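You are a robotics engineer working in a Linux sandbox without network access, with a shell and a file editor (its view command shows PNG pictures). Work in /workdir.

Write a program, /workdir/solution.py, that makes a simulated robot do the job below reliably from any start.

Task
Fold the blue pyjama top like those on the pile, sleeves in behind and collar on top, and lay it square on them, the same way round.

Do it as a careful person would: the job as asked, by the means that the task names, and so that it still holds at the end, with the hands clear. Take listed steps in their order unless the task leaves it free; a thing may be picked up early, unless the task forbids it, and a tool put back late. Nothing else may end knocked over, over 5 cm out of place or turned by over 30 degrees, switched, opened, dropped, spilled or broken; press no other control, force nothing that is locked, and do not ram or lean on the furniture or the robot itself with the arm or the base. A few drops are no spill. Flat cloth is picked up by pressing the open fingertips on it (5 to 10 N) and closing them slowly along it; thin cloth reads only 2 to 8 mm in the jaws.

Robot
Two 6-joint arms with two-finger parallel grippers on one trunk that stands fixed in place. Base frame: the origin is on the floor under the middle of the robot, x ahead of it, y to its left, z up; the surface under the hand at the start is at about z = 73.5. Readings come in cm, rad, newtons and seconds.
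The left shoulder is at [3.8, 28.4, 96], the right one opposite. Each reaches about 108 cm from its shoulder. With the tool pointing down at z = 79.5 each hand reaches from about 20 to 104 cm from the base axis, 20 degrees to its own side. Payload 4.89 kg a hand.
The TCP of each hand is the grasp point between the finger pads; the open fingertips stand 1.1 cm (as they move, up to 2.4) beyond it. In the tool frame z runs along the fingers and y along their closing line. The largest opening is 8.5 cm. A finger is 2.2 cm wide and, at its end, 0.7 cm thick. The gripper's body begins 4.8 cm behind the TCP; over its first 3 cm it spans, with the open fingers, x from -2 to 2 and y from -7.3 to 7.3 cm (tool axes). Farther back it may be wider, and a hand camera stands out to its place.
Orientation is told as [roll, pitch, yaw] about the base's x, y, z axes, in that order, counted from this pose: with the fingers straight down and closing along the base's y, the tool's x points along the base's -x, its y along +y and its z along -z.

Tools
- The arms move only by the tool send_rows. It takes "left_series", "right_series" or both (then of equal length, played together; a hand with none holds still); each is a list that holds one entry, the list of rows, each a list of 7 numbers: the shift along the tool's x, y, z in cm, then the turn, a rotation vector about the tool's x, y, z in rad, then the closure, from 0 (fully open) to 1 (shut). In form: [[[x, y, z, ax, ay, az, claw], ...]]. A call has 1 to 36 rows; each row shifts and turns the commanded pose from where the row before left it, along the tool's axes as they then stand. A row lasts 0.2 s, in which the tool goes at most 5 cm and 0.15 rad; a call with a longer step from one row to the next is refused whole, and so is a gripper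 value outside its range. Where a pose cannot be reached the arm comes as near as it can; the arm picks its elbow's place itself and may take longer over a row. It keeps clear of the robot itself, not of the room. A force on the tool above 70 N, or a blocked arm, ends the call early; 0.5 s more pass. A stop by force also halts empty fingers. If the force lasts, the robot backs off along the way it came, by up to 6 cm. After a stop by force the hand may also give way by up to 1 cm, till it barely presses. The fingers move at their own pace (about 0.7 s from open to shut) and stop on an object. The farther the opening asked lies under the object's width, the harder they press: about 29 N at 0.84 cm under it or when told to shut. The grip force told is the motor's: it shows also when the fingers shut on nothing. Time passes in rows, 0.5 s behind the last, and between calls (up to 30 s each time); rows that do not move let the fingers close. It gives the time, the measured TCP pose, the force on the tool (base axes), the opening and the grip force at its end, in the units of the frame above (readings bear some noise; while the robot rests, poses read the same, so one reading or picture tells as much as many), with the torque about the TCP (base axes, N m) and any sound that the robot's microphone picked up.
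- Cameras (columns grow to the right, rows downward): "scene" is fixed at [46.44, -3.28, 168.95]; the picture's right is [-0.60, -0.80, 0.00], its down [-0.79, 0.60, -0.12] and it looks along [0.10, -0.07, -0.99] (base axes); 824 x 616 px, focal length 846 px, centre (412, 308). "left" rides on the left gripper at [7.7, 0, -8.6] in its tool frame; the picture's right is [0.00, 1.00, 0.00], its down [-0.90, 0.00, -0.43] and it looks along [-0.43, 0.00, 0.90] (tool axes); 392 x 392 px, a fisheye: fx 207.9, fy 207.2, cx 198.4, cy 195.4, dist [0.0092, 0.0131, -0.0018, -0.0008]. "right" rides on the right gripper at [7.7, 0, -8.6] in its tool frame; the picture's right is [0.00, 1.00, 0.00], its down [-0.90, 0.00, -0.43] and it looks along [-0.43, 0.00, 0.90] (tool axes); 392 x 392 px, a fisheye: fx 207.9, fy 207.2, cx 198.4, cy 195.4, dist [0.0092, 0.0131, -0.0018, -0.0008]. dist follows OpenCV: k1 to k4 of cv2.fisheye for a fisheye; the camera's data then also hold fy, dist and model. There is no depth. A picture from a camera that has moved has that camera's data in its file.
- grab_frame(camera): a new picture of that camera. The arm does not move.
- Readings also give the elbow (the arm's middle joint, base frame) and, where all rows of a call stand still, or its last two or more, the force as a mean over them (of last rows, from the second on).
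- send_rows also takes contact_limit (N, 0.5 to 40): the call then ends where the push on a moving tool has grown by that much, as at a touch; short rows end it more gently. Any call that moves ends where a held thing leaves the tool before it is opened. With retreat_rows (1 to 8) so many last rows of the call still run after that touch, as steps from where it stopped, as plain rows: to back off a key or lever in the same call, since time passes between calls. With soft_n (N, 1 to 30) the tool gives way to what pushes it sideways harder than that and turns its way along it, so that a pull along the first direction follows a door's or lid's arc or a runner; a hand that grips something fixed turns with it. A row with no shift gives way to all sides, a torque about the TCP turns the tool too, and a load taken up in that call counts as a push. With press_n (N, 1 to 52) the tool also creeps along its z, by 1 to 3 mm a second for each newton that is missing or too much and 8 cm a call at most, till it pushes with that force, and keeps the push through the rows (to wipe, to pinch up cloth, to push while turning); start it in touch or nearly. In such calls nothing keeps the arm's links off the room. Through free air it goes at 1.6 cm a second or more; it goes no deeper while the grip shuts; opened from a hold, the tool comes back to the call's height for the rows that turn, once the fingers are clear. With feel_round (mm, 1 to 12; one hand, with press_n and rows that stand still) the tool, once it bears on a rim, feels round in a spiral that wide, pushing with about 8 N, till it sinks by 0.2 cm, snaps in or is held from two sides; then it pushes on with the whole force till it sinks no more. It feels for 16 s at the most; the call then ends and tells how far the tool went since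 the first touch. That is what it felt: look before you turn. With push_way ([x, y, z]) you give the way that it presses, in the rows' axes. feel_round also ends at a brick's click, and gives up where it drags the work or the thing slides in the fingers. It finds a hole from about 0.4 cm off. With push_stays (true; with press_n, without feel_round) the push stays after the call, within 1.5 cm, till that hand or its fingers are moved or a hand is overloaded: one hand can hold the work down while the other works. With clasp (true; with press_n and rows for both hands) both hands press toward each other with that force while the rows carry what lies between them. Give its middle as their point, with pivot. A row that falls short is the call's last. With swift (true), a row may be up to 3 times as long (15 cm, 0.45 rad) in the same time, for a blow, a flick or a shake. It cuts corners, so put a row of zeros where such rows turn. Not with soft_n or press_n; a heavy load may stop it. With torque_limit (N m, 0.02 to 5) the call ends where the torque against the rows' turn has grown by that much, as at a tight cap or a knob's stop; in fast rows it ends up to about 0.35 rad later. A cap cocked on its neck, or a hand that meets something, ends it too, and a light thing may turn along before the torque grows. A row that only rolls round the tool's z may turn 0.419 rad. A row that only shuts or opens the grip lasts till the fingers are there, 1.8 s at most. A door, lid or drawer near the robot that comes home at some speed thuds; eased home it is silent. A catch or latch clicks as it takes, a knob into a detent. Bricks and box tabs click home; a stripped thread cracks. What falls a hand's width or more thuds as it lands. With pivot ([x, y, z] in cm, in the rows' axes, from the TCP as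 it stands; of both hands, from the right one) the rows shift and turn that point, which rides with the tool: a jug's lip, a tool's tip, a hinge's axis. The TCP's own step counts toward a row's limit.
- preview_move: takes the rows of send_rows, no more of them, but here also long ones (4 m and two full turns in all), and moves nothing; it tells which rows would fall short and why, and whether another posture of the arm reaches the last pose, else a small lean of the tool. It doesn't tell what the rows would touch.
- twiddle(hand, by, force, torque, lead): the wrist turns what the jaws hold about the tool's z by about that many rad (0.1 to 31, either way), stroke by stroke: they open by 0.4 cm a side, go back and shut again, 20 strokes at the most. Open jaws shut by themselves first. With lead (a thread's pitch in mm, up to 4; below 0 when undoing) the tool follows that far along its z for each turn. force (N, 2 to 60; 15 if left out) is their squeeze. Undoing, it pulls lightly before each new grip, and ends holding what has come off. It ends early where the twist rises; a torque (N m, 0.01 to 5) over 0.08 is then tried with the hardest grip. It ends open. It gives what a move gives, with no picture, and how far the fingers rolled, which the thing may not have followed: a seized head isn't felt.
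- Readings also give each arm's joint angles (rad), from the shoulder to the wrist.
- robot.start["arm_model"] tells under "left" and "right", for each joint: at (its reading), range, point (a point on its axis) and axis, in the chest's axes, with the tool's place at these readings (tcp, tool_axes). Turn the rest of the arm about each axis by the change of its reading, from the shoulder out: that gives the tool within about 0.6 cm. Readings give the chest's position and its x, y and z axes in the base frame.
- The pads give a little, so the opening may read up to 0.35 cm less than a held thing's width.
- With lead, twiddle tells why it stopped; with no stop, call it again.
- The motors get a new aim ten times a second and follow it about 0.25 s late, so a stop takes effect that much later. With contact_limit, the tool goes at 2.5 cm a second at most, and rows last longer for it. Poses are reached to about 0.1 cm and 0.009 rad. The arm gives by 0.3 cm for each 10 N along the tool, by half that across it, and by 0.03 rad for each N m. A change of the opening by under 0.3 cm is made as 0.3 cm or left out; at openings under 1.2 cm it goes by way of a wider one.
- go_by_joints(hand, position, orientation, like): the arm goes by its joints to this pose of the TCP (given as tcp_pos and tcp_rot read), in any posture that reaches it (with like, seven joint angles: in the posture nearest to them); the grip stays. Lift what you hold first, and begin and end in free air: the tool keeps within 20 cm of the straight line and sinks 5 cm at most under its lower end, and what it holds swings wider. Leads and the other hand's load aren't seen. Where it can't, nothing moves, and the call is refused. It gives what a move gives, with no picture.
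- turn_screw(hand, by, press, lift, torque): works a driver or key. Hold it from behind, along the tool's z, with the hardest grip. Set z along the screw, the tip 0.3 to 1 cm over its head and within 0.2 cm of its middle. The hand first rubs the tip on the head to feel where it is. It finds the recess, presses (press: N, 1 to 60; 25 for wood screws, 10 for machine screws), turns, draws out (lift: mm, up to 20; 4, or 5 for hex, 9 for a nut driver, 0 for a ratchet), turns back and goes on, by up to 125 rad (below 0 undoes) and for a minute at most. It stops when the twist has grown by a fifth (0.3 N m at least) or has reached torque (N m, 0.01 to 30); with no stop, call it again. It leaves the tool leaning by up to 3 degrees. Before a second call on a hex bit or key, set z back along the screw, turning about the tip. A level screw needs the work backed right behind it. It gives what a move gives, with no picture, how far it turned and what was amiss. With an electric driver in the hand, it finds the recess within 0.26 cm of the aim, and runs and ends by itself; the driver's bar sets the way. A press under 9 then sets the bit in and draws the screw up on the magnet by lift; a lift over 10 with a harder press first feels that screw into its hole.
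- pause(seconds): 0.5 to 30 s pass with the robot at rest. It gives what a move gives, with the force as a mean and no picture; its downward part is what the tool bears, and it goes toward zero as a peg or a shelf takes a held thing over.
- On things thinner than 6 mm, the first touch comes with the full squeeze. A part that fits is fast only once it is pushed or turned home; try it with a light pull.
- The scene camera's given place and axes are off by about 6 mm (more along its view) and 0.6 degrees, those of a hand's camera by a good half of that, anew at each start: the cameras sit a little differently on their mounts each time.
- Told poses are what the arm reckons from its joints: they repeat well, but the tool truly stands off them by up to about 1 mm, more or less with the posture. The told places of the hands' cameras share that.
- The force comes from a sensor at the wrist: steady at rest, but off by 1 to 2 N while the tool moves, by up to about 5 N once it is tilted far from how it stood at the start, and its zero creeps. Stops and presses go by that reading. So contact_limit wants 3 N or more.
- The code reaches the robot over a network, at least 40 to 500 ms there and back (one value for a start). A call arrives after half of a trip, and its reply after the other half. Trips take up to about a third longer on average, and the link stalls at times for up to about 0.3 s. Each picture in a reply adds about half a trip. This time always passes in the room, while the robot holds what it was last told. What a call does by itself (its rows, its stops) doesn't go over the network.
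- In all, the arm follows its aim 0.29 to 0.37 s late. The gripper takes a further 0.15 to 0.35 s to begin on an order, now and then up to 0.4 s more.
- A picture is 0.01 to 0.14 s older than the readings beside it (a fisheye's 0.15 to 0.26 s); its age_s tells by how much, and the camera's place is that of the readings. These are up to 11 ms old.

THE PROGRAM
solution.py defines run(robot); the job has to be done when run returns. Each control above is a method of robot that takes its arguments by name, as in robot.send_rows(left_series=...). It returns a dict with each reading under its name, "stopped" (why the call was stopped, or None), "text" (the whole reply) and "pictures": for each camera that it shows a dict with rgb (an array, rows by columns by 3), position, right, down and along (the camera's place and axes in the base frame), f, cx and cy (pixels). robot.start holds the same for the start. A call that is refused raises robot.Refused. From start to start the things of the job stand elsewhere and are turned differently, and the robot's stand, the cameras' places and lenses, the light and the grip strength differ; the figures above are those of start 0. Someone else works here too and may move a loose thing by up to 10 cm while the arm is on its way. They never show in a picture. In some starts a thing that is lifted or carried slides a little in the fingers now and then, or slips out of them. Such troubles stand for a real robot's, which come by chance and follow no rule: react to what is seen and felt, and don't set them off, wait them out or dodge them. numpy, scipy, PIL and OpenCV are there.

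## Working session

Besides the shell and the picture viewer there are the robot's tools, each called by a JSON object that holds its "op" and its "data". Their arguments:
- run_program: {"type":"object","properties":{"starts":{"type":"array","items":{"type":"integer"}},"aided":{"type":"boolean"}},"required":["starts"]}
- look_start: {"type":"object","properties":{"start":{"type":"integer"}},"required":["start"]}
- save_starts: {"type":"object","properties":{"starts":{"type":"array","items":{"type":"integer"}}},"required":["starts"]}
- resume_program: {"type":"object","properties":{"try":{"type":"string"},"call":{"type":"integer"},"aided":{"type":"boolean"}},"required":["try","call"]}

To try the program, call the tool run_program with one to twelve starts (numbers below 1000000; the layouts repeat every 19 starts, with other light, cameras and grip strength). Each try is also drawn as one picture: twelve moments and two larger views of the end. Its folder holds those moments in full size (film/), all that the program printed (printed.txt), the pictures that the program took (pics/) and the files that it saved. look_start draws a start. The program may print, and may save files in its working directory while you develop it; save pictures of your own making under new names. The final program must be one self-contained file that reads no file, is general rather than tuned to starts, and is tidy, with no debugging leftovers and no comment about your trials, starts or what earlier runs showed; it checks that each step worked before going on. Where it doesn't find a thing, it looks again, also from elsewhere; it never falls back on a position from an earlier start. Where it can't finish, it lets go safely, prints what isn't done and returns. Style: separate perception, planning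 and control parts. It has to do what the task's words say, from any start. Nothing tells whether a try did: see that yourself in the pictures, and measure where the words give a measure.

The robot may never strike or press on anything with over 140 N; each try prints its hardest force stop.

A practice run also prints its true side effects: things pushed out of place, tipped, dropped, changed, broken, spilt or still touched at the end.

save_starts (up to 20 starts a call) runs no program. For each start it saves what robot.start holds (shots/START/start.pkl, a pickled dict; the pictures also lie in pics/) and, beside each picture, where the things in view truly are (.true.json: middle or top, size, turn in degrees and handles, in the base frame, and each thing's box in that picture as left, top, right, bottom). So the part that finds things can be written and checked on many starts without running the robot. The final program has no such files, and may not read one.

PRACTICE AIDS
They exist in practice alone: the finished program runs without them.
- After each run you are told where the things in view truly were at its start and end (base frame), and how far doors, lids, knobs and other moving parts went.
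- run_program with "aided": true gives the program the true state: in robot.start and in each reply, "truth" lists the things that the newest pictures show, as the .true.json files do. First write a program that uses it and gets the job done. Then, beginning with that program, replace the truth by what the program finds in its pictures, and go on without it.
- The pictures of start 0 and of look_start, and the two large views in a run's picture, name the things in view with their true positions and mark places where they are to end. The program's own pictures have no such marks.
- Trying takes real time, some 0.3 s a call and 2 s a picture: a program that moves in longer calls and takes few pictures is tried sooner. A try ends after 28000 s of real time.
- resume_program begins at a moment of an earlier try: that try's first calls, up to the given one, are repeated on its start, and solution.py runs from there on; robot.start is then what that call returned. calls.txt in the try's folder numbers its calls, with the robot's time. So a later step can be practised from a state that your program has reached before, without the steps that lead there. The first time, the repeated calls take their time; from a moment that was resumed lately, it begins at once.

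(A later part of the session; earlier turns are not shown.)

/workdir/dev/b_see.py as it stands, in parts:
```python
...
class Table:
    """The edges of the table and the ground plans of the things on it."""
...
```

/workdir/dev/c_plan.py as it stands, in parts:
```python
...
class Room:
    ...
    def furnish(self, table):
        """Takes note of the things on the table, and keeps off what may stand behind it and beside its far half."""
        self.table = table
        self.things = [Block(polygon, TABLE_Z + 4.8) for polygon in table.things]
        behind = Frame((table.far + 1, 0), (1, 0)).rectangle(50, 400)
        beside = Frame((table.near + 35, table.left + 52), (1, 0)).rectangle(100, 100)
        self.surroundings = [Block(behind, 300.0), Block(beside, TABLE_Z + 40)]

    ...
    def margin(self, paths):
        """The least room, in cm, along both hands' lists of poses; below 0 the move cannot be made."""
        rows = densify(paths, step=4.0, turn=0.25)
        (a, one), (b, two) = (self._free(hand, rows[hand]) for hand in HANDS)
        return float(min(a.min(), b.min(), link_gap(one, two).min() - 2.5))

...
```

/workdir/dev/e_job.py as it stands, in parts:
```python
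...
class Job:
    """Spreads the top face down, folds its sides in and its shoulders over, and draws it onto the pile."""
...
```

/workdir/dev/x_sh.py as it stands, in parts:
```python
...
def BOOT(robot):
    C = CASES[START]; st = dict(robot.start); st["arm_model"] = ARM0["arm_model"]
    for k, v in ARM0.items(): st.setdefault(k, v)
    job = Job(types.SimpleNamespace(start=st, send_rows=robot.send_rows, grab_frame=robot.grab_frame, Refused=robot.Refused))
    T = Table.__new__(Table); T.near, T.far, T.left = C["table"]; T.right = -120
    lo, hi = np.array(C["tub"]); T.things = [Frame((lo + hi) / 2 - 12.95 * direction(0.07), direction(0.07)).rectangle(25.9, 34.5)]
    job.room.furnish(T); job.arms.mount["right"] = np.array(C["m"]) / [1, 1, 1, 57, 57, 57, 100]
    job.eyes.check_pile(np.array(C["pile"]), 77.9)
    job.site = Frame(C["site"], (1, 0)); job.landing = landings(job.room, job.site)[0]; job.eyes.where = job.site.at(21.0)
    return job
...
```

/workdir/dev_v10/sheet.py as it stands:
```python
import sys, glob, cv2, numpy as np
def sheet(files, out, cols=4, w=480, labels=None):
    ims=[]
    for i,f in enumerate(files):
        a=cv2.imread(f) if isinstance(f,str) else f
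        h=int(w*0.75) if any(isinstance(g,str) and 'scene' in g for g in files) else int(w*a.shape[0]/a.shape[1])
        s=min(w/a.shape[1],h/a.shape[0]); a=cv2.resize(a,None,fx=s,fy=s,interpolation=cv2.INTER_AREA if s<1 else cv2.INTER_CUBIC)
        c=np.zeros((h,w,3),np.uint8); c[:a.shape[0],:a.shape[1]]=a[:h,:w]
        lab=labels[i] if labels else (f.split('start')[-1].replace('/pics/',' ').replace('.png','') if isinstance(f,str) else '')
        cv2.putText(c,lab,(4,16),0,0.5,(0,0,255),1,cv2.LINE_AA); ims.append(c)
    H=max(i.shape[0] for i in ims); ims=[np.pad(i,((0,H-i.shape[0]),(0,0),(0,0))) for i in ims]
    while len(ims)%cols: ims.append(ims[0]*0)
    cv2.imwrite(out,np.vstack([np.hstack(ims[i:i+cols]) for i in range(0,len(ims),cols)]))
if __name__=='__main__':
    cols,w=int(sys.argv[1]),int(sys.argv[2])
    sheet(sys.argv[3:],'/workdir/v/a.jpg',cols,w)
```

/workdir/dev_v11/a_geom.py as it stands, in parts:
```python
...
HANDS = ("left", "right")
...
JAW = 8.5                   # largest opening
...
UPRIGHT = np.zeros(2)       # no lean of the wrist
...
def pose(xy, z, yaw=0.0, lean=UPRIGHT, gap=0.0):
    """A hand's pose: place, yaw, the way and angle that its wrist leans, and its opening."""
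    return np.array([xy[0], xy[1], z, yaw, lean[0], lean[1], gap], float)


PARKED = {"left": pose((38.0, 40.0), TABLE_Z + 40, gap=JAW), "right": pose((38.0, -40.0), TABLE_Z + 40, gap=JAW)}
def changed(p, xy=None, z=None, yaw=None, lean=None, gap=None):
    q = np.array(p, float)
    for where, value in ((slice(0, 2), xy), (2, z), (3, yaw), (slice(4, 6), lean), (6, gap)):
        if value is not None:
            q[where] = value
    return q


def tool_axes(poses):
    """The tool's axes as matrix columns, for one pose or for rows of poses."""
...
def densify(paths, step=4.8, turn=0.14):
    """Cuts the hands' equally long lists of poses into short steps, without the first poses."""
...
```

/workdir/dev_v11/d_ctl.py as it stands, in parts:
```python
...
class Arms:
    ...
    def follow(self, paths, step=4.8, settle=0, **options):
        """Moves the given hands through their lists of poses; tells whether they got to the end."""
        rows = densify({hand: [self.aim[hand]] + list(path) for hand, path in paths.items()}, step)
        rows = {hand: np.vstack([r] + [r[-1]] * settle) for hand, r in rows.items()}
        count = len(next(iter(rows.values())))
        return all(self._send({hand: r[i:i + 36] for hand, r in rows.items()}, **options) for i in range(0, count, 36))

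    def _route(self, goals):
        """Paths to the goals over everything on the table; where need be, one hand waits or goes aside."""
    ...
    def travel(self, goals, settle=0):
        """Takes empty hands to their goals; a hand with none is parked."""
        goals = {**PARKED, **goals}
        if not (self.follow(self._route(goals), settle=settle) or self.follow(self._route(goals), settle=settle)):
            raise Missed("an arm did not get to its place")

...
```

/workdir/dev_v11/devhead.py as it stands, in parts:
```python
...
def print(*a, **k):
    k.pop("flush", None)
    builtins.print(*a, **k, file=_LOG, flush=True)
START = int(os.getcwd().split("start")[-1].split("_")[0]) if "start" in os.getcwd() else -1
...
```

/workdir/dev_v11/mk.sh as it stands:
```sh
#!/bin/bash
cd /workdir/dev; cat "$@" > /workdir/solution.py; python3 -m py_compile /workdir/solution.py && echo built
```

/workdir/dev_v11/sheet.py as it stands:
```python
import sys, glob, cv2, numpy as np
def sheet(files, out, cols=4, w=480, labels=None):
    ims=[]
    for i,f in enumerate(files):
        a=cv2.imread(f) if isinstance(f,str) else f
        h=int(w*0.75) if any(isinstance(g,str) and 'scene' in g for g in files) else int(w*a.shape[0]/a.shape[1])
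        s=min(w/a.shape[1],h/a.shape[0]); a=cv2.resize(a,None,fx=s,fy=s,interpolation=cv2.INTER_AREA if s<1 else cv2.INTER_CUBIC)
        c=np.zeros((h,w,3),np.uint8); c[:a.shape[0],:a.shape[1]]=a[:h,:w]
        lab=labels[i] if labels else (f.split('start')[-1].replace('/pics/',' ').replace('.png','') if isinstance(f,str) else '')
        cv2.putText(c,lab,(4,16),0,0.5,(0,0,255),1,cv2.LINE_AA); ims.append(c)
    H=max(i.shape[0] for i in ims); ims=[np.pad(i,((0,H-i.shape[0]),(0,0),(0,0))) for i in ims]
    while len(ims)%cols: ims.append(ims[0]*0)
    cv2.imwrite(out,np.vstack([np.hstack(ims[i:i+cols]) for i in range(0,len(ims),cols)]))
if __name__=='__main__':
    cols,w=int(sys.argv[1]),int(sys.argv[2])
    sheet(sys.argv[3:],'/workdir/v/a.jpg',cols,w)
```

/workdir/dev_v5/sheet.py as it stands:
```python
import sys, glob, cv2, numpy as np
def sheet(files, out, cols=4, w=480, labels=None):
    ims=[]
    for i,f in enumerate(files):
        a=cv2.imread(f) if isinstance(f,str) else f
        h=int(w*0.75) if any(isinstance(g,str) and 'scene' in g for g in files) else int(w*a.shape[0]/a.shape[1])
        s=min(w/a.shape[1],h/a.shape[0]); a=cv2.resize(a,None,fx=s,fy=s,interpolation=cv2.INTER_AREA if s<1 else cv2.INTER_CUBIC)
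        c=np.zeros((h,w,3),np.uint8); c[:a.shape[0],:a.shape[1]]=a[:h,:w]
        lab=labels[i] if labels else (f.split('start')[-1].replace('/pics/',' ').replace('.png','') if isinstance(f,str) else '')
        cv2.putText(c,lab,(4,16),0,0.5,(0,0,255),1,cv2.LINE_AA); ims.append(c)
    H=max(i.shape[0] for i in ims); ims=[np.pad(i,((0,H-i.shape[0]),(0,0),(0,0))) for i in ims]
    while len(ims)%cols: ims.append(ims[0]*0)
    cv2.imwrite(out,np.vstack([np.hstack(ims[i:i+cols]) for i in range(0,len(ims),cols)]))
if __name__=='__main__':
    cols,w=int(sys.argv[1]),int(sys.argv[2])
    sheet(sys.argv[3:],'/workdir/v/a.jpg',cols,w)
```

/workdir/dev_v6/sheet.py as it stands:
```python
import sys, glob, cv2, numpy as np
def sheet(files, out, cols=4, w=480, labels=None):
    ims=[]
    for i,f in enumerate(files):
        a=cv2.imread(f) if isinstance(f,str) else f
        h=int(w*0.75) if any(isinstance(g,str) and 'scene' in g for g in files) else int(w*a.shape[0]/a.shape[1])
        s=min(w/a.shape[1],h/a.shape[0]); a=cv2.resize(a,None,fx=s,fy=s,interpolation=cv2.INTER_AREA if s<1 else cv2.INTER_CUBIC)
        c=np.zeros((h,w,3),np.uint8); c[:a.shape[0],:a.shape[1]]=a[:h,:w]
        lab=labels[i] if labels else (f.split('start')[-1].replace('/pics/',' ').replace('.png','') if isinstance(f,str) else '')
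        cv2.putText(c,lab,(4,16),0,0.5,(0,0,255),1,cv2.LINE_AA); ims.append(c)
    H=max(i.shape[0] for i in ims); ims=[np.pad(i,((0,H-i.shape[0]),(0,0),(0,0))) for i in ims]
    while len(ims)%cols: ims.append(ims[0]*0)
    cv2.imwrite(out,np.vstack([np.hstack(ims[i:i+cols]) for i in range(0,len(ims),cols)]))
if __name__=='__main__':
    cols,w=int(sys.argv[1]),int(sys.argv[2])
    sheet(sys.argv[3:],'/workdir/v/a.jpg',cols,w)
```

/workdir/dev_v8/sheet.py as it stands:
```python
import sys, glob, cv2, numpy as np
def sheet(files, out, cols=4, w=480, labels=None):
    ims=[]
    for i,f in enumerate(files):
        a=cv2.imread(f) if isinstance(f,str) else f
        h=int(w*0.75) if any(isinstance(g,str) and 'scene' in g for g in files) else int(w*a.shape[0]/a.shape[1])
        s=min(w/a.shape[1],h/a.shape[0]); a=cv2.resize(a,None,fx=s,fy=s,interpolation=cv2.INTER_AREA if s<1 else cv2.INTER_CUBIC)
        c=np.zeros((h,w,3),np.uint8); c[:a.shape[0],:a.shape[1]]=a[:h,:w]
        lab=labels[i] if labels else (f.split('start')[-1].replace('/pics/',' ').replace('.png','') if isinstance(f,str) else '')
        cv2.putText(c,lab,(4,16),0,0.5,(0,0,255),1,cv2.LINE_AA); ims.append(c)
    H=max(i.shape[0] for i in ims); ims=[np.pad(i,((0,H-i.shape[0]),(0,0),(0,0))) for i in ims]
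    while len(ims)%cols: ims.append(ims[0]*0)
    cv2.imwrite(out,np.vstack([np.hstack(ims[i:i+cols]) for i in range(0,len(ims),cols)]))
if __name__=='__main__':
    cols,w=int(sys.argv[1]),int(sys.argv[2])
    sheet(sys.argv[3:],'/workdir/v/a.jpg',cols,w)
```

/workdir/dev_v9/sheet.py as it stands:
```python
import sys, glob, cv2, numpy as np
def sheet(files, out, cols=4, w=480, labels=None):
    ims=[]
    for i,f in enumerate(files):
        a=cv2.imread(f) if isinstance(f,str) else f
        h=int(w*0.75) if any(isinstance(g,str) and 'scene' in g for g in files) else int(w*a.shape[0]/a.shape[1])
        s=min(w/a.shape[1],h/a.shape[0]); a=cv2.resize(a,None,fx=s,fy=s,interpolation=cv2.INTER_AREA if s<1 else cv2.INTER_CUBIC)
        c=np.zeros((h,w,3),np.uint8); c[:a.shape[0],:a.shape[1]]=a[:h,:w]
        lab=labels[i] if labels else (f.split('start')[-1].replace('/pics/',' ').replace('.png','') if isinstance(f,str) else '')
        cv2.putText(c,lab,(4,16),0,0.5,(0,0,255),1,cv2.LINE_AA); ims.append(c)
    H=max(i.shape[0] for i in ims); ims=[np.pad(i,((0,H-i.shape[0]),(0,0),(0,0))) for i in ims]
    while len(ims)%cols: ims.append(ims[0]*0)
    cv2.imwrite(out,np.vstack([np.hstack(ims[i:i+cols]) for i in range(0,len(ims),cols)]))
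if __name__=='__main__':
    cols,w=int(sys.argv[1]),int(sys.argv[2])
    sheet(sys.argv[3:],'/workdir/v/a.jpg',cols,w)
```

```bash
cd /workdir/dev; sed -n 60,96p ../runs/032_start208/calls.txt | tr '\n' ';' | sed 's/send_rows/m/g; s/grab_frame/PIC/g'; echo; grep "SITE\|FLAT" ../runs/032_start208/log.txt; echo; grep "SITE\|FLAT" ../runs/032_start227/log.txt;  grep -n "" ../runs/032_start227/log.txt | sed -n '/SIDE -1/,/STRIP/p' | grep -v press_n | cut -c1-200; ls ../runs/032_start208/film ../runs/032_start227/film ../runs/032_start208/pics | tr '\n' ' '; python3 - <<'E'
import cv2,glob
from sheet import sheet
fs=glob.glob('/workdir/runs/032_start208/film/08*')+glob.glob('/workdir/runs/032_start208/film/09*')+['/workdir/runs/032_start208/o_5.png','/workdir/runs/032_start208/o_6.png','/workdir/runs/032_start227/o_6.png','/workdir/runs/032_start227/o_7.png']
sheet([cv2.imread(f) for f in fs],'/workdir/v/a.jpg',3,620,[f[19:] for f in fs])
E
```

```text
60 161.3 s m;61 163.4 s m;62 164.9 s m;63 170.2 s m;64 170.6 s PIC;65 175.0 s m;66 176.6 s m;67 178.7 s m;68 180.7 s m;69 182.8 s m;70 184.2 s m;71 188.6 s m;72 188.8 s PIC;73 195.1 s m;74 195.4 s PIC;75 199.6 s m;76 201.2 s m;77 203.3 s m;78 206.5 s m;79 208.0 s m;80 209.5 s m;81 214.3 s m;82 214.6 s PIC;83 220.3 s m;84 220.6 s PIC;85 224.7 s m;86 226.3 s m;87 227.7 s m;88 228.9 s m;89 230.5 s m;90 232.6 s m;91 233.8 s m;92 235.1 s m;93 241.1 s m;94 241.4 s PIC;95 250.8 s m;96 251.1 s PIC;
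SITE [ 37.6 -20. ] 0.0 table [ 38.6 108.2   3.6] [(array([ 79.65, -33.39]), array([108.21,   3.  ]))]
FLAT [ 45.98 -33.22] 0.16 L 31.6 w 31.2 flat 0.597 marks 1 [31.16 21.63] [ 26.67 -23.62]
FLAT [ 38.   -31.86] 0.01 L 43.6 w 31.5 flat 0.933 marks 0 [33.96 25.05] [ 35.49 -18.16]
FLAT [ 38.06 -20.67] -0.03 L 43.5 w 31.6 flat 0.938 marks 0 [34.91 24.97] [ 32.98 -24.9 ]

SITE [ 38. -22.] 0.0 table [ 39.  108.8   2.8] [(array([ 79.54, -33.54]), array([108.84,   2.04]))]
FLAT [ 48.57 -31.27] 0.03 L 30.2 w 30.8 flat 0.565 marks 2 [28.09 19.55] [ 25.88 -23.  ]
FLAT [ 39.52 -30.67] 0.02 L 42.2 w 31.4 flat 0.948 marks 0 [31.45 22.97] [ 33.78 -18.68]
FLAT [ 38.73 -23.42] -0.01 L 42.6 w 31.6 flat 0.960 marks 0 [31.97 23.43] [ 32.58 -23.96]
106:SIDE -1 [-7.89 -8.39 -8.7  -8.8  -8.9  -8.81 -8.71 -9.01 -9.11 -8.82]
107:PLAN twists 1 cost 0.24
108:  mv t=163.4 w=99 n=16  | l [42.15 -8.8  83.17 -0.02  0.    0.09] g3.2 F[0.0, 0.0, 0.0] | r [70.72 -1.2  83.22 -0.02 -0.25  0.  ] g3.2 F[0.0, 0.0, 0.0] 
109:  mv t=164.9 w=99 n=4 {'contact_limit': 10.0} | l [42.15 -8.8  76.17 -0.02  0.    0.09] g3.2 F[0.0, 0.0, 0.0] | r [70.72 -1.2  76.22 -0.02 -0.15  0.09] g3.2 F[0.0, 0.0, 0.0] 
114:  mv t=172.8 w=100 n=11  | l [ 41.85 -21.11  76.89  -0.02  -0.01  -0.6 ] g0.4 F[0.0, 0.0, 0.0] | r [ 70.43 -27.92  76.89  -0.02  -0.01  -0.6 ] g0.4 F[0.0, 0.0, 0.0] 
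115:  mv t=173.9 w=100 n=2  | l [ 41.84 -21.71  76.89  -0.02  -0.01  -0.6 ] g1.8 F[0.0, 0.0, 0.0] | r [ 70.42 -28.52  76.89  -0.02  -0.01  -0.6 ] g1.8 F[0.0, 0.0, 0.0] 
116:  mv t=175.2 w=100 n=3  | l [ 41.76 -24.68  79.78  -0.02  -0.01  -0.6 ] g1.8 F[0.0, 0.0, 0.0] | r [ 70.34 -31.5   79.78  -0.02  -0.01  -0.6 ] g1.8 F[0.0, 0.0, 0.0] 
117:  mv t=179.9 w=100 n=20  | l [ 38.   40.  113.5   0.   -0.   -0. ] g8.5 F[0.0, 0.0, 0.0] | r [ 65.16 -19.54 113.5    0.     0.    -0.  ] g8.5 F[0.0, 0.0, 0.0] 
118:  mv t=182.0 w=100 n=7  | l [ 38.   40.  113.5   0.   -0.   -0. ] g8.5 F[0.0, 0.0, 0.0] | r [ 75.29 -15.01 115.5    0.    -0.02  -0.01] g8.5 F[0.0, 0.0, 0.0] 
119:  mv t=184.1 w=101 n=7  | l [ 38.   40.  113.5   0.   -0.   -0. ] g8.5 F[0.0, 0.0, 0.0] | r [ 65.42 -25.1  117.5    0.     0.     0.  ] g8.5 F[0.0, 0.0, 0.0] 
120:  mv t=186.0 w=101 n=6  | l [ 38.   40.  113.5   0.   -0.   -0. ] g8.5 F[0.0, 0.0, 0.0] | r [ 59.81 -27.47 119.5    0.     0.     0.  ] g8.5 F[0.0, 0.0, 0.0] 
121:VIEW 7 area 729 [ 57.92 -24.96] []
122:SIDE 1 [7.71 8.04 8.37 8.5  8.83 8.96 9.09 9.02 9.15 8.89]
123:STRIP [ 36.43 -24.29] -0.03 L 42.7 w 17.6
../runs/032_start208/film: 00_0s.png 01_23s.png 02_45s.png 03_66s.png 04_86s.png 05_118s.png 06_155s.png 07_184s.png 08_220s.png 09_264s.png 10_320s.png 11_373s.png  ../runs/032_start208/pics: 000_left.json 000_left.png 000_right.json 000_right.png 000_scene.json 000_scene.png 002_left.json 002_left.png 003_right.json 003_right.png 006_left.json 006_left.png 007_right.json 007_right.png 010_right.json 010_right.png 012_right.json 012_right.png 015_right.json 015_right.png 018_right.json 018_right.png 021_right.json 021_right.png 023_right.json 023_right.png 026_right.json 026_right.png 029_right.json 029_right.png 032_right.json 032_right.png 058_right.json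 058_right.png 061_right.json 061_right.png 072_right.json 072_right.png 074_right.json 074_right.png 084_right.json 084_right.png 094_right.json 094_right.png 097_right.json 097_right.png 106_right.json 106_right.png 109_right.json 109_right.png 120_right.json 120_right.png 123_right.json 123_right.png 132_right.json 132_right.png 134_right.json 134_right.png 141_right.json 141_right.png 144_right.json 144_right.png 154_right.json 154_right.png 156_right.json 156_right.png 159_right.json 159_right.png 169_right.json 169_right.png  ../runs/032_start227/film: 00_0s.png 01_23s.png 02_45s.png 03_68s.png 04_89s.png 05_119s.png 06_150s.png 07_178s.png 08_218s.png 09_263s.png 10_307s.png 11_362s.png 
```

View /workdir/v/a.jpg

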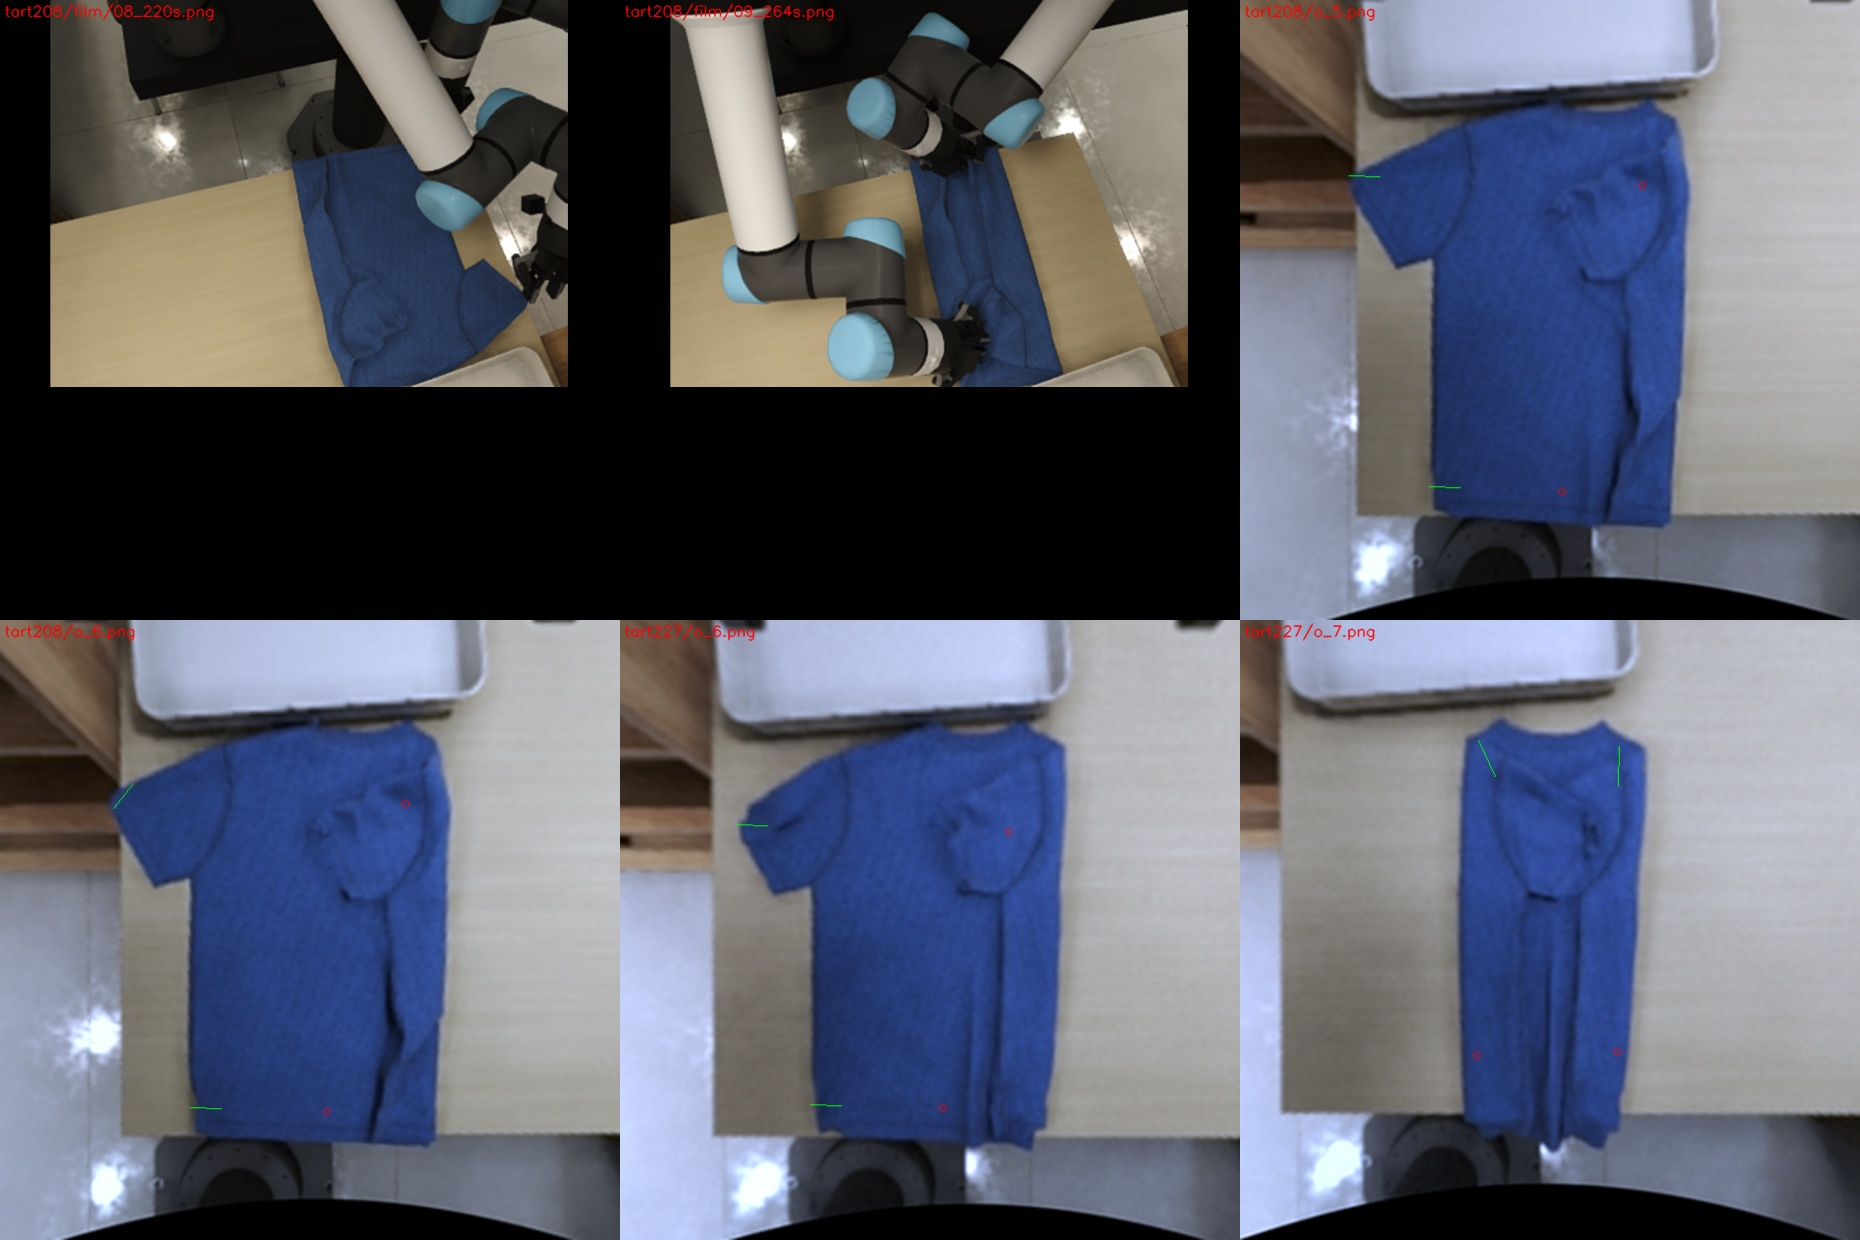

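```bash
cd /workdir/dev; cat > x_stuck.py <<'E'

# ---- stuck arms experiment
def TEXT(tag, r): builtins.print("##", tag, [l for l in r["text"].split("\n") if not l.startswith(("left_", "right_", "chest", "time"))], file=_LOG, flush=True)
def ROWS(A, rows):
    series = {}
    for hand, poses in rows.items():
        chain = np.vstack([A.aim[hand], poses]); axes = tool_axes(chain)
        shifts = np.einsum("nij,ni->nj", axes[:-1], np.diff(chain[:, :3], axis=0))
        turns = Rotation.from_matrix(axes[:-1].transpose(0, 2, 1) @ axes[1:]).as_rotvec()
        series[hand + "_series"] = [np.hstack([shifts, turns, np.clip(1 - chain[1:, 6:] / JAW, 0, 1)]).tolist()]
    return series
def run(robot):
    job = Job(robot); A, room = job.arms, job.room
    T = Table.__new__(Table); T.right = -120; T.things = []
    T.near, T.far, T.left = (28.7, 98.5, 18.0) if START == 216 else (39., 108.8, 2.8); room.furnish(T)
    send = A._send
    def _send(rows, **o):
        ok = send(rows, **o)
        if not ok: TEXT("send", A.reading)
        return ok
    A._send = _send
    def P(x, y, z, yaw, lx, ly, g): return pose((x, y), z, yaw, (lx, ly), g)
    def preview(tag, paths):
        rows = densify({h: [A.aim[h]] + list(p) for h, p in paths.items()})
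        r = robot.preview_move(**ROWS(A, {h: v[:36] for h, v in rows.items()})); builtins.print("PREVIEW", tag, r["text"] if isinstance(r, dict) else r, file=_LOG, flush=True)
    try:
        if START == 216:
            A.travel({"left": P(46, -20, 95, -1.72, -0.5, 0.3, 0.4), "right": P(45, -35, 95, 1.43, -0.2, 0.35, 0.4)})
            A.follow({"left": [P(37.89, -18.73, 78.5, -1.72, -0.65, 0.38, 0.4), P(37.3, -18.61, 78.5, -1.72, -0.65, 0.38, 1.8), P(34.25, -17.21, 80.23, -1.72, -0.65, 0.38, 1.8)],
                      "right": [P(36.52, -33.63, 78.5, 1.43, -0.25, 0.43, 0.4), P(35.95, -33.43, 78.5, 1.43, -0.25, 0.43, 1.8), P(34.18, -31.63, 80.91, 1.43, -0.25, 0.43, 1.8)]})
            goals = {**PARKED, "right": P(42.63, -26.91, 103.5, 0, 0, 0, JAW)}
        else:
            A.travel({"right": P(65, -19.5, 113.5, 0, 0, 0, JAW)})
            goals = {"left": P(42.15, -8.8, 83.17, -0.02, 0, 0.09, 3.2), "right": P(70.72, -1.2, 83.22, -0.02, -0.25, 0, 3.2)}
        route = A._route(goals); print("ROUTE", route, room.margin(route), "from here", room.margin({h: [A.aim[h]] + route[h] for h in HANDS}))
        A.travel(goals)
        print("ARRIVED")
    except Missed:
        print("STUCK", A.aim, room.margin({h: [A.aim[h]] * 2 for h in HANDS}))
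        for h in HANDS:
            p = A.aim[h]; s = 1 if h == "left" else -1
            for tag, q in dict(up=changed(p, z=p[2] + 6), ahead=changed(p, xy=p[:2] + (6, 0)), back=changed(p, xy=p[:2] - (4, 0)), out=changed(p, xy=p[:2] + (0, 6 * s)), upright=changed(p, lean=UPRIGHT), shut=changed(p, z=p[2] + 3, gap=0)).items():
                preview(h + " " + tag, {h: [q]})
E
./mk.sh a_geom.py devhead.py b_see.py c_plan.py d_ctl.py e_job.py x_stuck.py; grep SITE ../runs/032_start216/log.txt
```

```text
built
SITE [ 29.4 -24. ] 0.0 table [29.4 99.2 12.8] [(array([ 69.75, -23.69]), array([99.07, 11.97]))]
```

{"op": "run_program", "data": {"starts": [216,227], "aided": true}}

```text
start 216: the program ran to its end; ended at 12 s after 3 calls; force stops 0; side effects: none; picture: runs/033_start216/film.png
truly, at the start (base frame, cm): blue pyjama top middle [56.4, -27.3, 77.0], its own corners (two of the hem, then the upper outer ends) [[56.7, -31.9, 73.8], [57.6, -27.8, 73.6], [63.7, -22.9, 73.6], [46.0, -28.9, 73.6]], the middle of its top edge [55.1, -21.9, 74.1], 21% lying open; folded pyjama top middle [53.9, -78.8, 76.6], turned -84.0 degrees; folded pyjama top middle [53.9, -78.1, 74.5], turned -87.0 degrees
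truly, at the end (base frame, cm): blue pyjama top middle [56.4, -27.3, 77.0], its own corners (two of the hem, then the upper outer ends) [[56.7, -31.9, 73.8], [57.6, -27.8, 73.6], [63.7, -22.9, 73.6], [46.0, -28.9, 73.6]], the middle of its top edge [55.1, -21.9, 74.1], 21% lying open

start 227: the program ran to its end; ended at 12 s after 15 calls; force stops 0; side effects: none; picture: runs/033_start227/film.png
truly, at the start (base frame, cm): blue pyjama top middle [60.8, -42.9, 77.0], its own corners (two of the hem, then the upper outer ends) [[60.8, -47.6, 73.8], [62.0, -43.6, 73.6], [68.5, -39.2, 73.6], [50.4, -43.7, 73.6]], the middle of its top edge [60.0, -37.5, 74.1], 21% lying open
truly, at the end (base frame, cm): blue pyjama top middle [60.8, -42.9, 77.0], its own corners (two of the hem, then the upper outer ends) [[60.8, -47.6, 73.8], [62.0, -43.6, 73.6], [68.5, -39.2, 73.6], [50.4, -43.7, 73.6]], the middle of its top edge [60.0, -37.5, 74.1], 21% lying open; laundry tub middle [93.7, -16.0, 75.7], turned -86.0 degrees; grey paperback book middle [93.0, 17.0, 105.5], turned -84.0 degrees; front half of the grey paperback book middle [93.0, 17.0, 106.4], turned to -0.0 degrees (shut 0.0, open 180.0); cover of the grey paperback book middle [93.0, 17.0, 106.9], turned to -0.0 degrees (shut 0.0, open 180.0)
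truly, parts that move: front half of the grey paperback book turns from 0 (shut) to 180 (open) degrees: -0 at the start, -0 to -0 on the way, -0 at the end; cover of the grey paperback book turns from 0 (shut) to 180 (open) degrees: -0 at the start, -0 to -0 on the way, -0 at the end
```

```bash
cd /workdir; cat runs/033_start227/log.txt | head -100; echo ------; cat runs/033_start216/log.txt | head -60; ls runs/033_start227
```

```text
  mv t=3.4 w=2 n=12  | l [ 37.97  39.99 113.5    0.    -0.    -0.  ] g8.52 F[0.1, -1.1, -0.2] | r [ 64.98 -19.43 113.45   0.     0.     0.  ] g8.52 F[-1.1, -0.6, 0.0] 
ROUTE {'left': [array([ 37.97,  39.99, 113.5 ,   0.  ,  -0.  ,  -0.  ,   8.5 ]), array([42.15, -8.8 , 88.5 , -0.02,  0.  ,  0.09,  3.2 ]), array([42.15, -8.8 , 83.17, -0.02,  0.  ,  0.09,  3.2 ])], 'right': [array([ 64.98, -19.43, 113.45,   0.  ,   0.  ,   0.  ,   8.5 ]), array([70.72, -1.2 , 88.5 , -0.02, -0.5 ,  0.  ,  3.2 ]), array([70.72, -1.2 , 83.22, -0.02, -0.25,  0.  ,  3.2 ])]} -4.102612039168583 from here -4.102612039168583
  mv t=7.2 w=5 n=15  | l [41.81 -4.73 90.61 -0.02  0.    0.08] g3.24 F[0.0, -0.1, 0.4] | r [70.48 -2.29 90.01 -0.02 -0.47  0.  ] g3.24 F[-0.6, -0.7, -0.2] SHORT ['left hand out of reach, approached as far as the arm can: row 13 (row 13: the arm would meet the other arm; short by 4.6 cm and 0.0 rad)', 'right hand out of reach, approached as far as the arm can: row 13 (row 13: the arm would meet the other arm; short by 1.9 cm and 0.035 rad)']
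## send ['left hand out of reach, approached as far as the arm can: row 13 (row 13: the arm would meet the other arm; short by 4.6 cm and 0.0 rad)', 'right hand out of reach, approached as far as the arm can: row 13 (row 13: the arm would meet the other arm; short by 1.9 cm and 0.035 rad)', "left joints allow a turn about the tool's z of: [0.524, -2.269]", "right joints allow a turn about the tool's z of: [2.618, -3.316]"]
  mv t=8.6 w=7 n=4  | l [41.78 -4.83 90.52 -0.02 -0.    0.09] g3.24 F[-0.2, -0.7, 0.1] | r [70.46 -2.32 90.05 -0.02 -0.47  0.  ] g3.24 F[-0.5, -0.8, -0.2] SHORT ['left hand out of reach, approached as far as the arm can: row 2 (row 2: the arm would meet the other arm; short by 4.4 cm and 0.0 rad)', 'right hand out of reach, approached as far as the arm can: row 2 (row 2: the arm would meet the other arm; short by 1.9 cm and 0.035 rad)']
## send ['left hand out of reach, approached as far as the arm can: row 2 (row 2: the arm would meet the other arm; short by 4.4 cm and 0.0 rad)', 'right hand out of reach, approached as far as the arm can: row 2 (row 2: the arm would meet the other arm; short by 1.9 cm and 0.035 rad)', "left joints allow a turn about the tool's z of: [0.349, -0.175]", "right joints allow a turn about the tool's z of: [2.618, -3.316]"]
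STUCK {'left': array([41.78, -4.83, 90.52, -0.02, -0.  ,  0.09,  3.2 ]), 'right': array([70.46, -2.32, 90.05, -0.02, -0.47,  0.  ,  3.2 ])} -2.8148792119019443
PREVIEW left up left hand would fall short: row 1, 2 (row 1: the arm would meet the other arm; short by 3.0 cm and 0.0 rad; no clear posture reaches the last pose from here; it does with the tool turned by [-0.262, 0.0, 0.0] rad about the base axes)
PREVIEW left ahead left hand would fall short: row 1, 2 (row 1: the arm would meet the other arm; short by 3.0 cm and 0.0 rad; no clear posture reaches the last pose from here; it does with the tool turned by [-0.524, 0.017, 0.0] rad about the base axes)
PREVIEW left back every row is in reach
PREVIEW left out every row is in reach
PREVIEW left upright left hand would fall short: row 1 (row 1: the arm would meet the other arm; short by 0.0 cm and 0.087 rad; no clear posture reaches the last pose from here; it does with the tool turned by [-0.262, 0.0, 0.0] rad about the base axes)
PREVIEW left shut left hand would fall short: row 1 (row 1: the arm would meet the other arm; short by 3.0 cm and 0.0 rad; no clear posture reaches the last pose from here; it does with the tool turned by [-0.262, 0.0, 0.0] rad about the base axes)
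PREVIEW right up every row is in reach
PREVIEW right ahead every row is in reach
PREVIEW right back right hand would fall short: row 1 (row 1: the arm would meet the other arm; short by 4.0 cm and 0.0 rad; no clear posture reaches the last pose from here; it does with the tool turned by [0.0, 0.262, 0.0] rad about the base axes)
PREVIEW right out every row is in reach
PREVIEW right upright every row is in reach
PREVIEW right shut every row is in reach
------
  mv t=4.0 w=3 n=16  | l [ 45.93 -20.    94.99  -1.72  -0.5    0.3 ] g0.43 F[0.8, 0.1, 0.2] | r [ 45.03 -35.01  94.97   1.43  -0.2    0.35] g0.4 F[0.1, 1.3, 1.1] 
  mv t=6.9 w=5 n=6  | l [ 34.26 -17.2   80.27  -1.72  -0.65   0.38] g1.83 F[0.7, -0.2, 0.0] | r [ 34.21 -31.53  80.93   1.44  -0.25   0.43] g1.8 F[0.3, 2.0, 0.3] 
ROUTE {'left': [array([ 34.26, -17.2 ,  88.5 ,  -1.72,  -0.65,   0.38,   1.8 ]), array([ 38. ,  40. , 113.5,   0. ,   0. ,   0. ,   8.5]), array([ 38. ,  40. , 113.5,   0. ,   0. ,   0. ,   8.5])], 'right': [array([ 34.21, -31.53,  88.5 ,   1.44,  -0.25,   0.43,   1.8 ]), array([ 42.63, -26.91, 103.5 ,   0.  ,   0.  ,   0.  ,   8.5 ]), array([ 42.63, -26.91, 103.5 ,   0.  ,   0.  ,   0.  ,   8.5 ])]} 1.9155312427909834 from here 1.7895568243365858
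  mv t=12.1 w=9 n=17  | l [ 38.16  39.98 113.52   0.     0.01   0.  ] g8.53 F[0.3, 0.0, -0.2] | r [ 42.63 -27.1  103.47  -0.     0.    -0.  ] g8.53 F[-0.1, 1.0, 0.3] 
ARRIVED
calls.txt
film
film.png
log.txt
pics
printed.txt
solution.py
```

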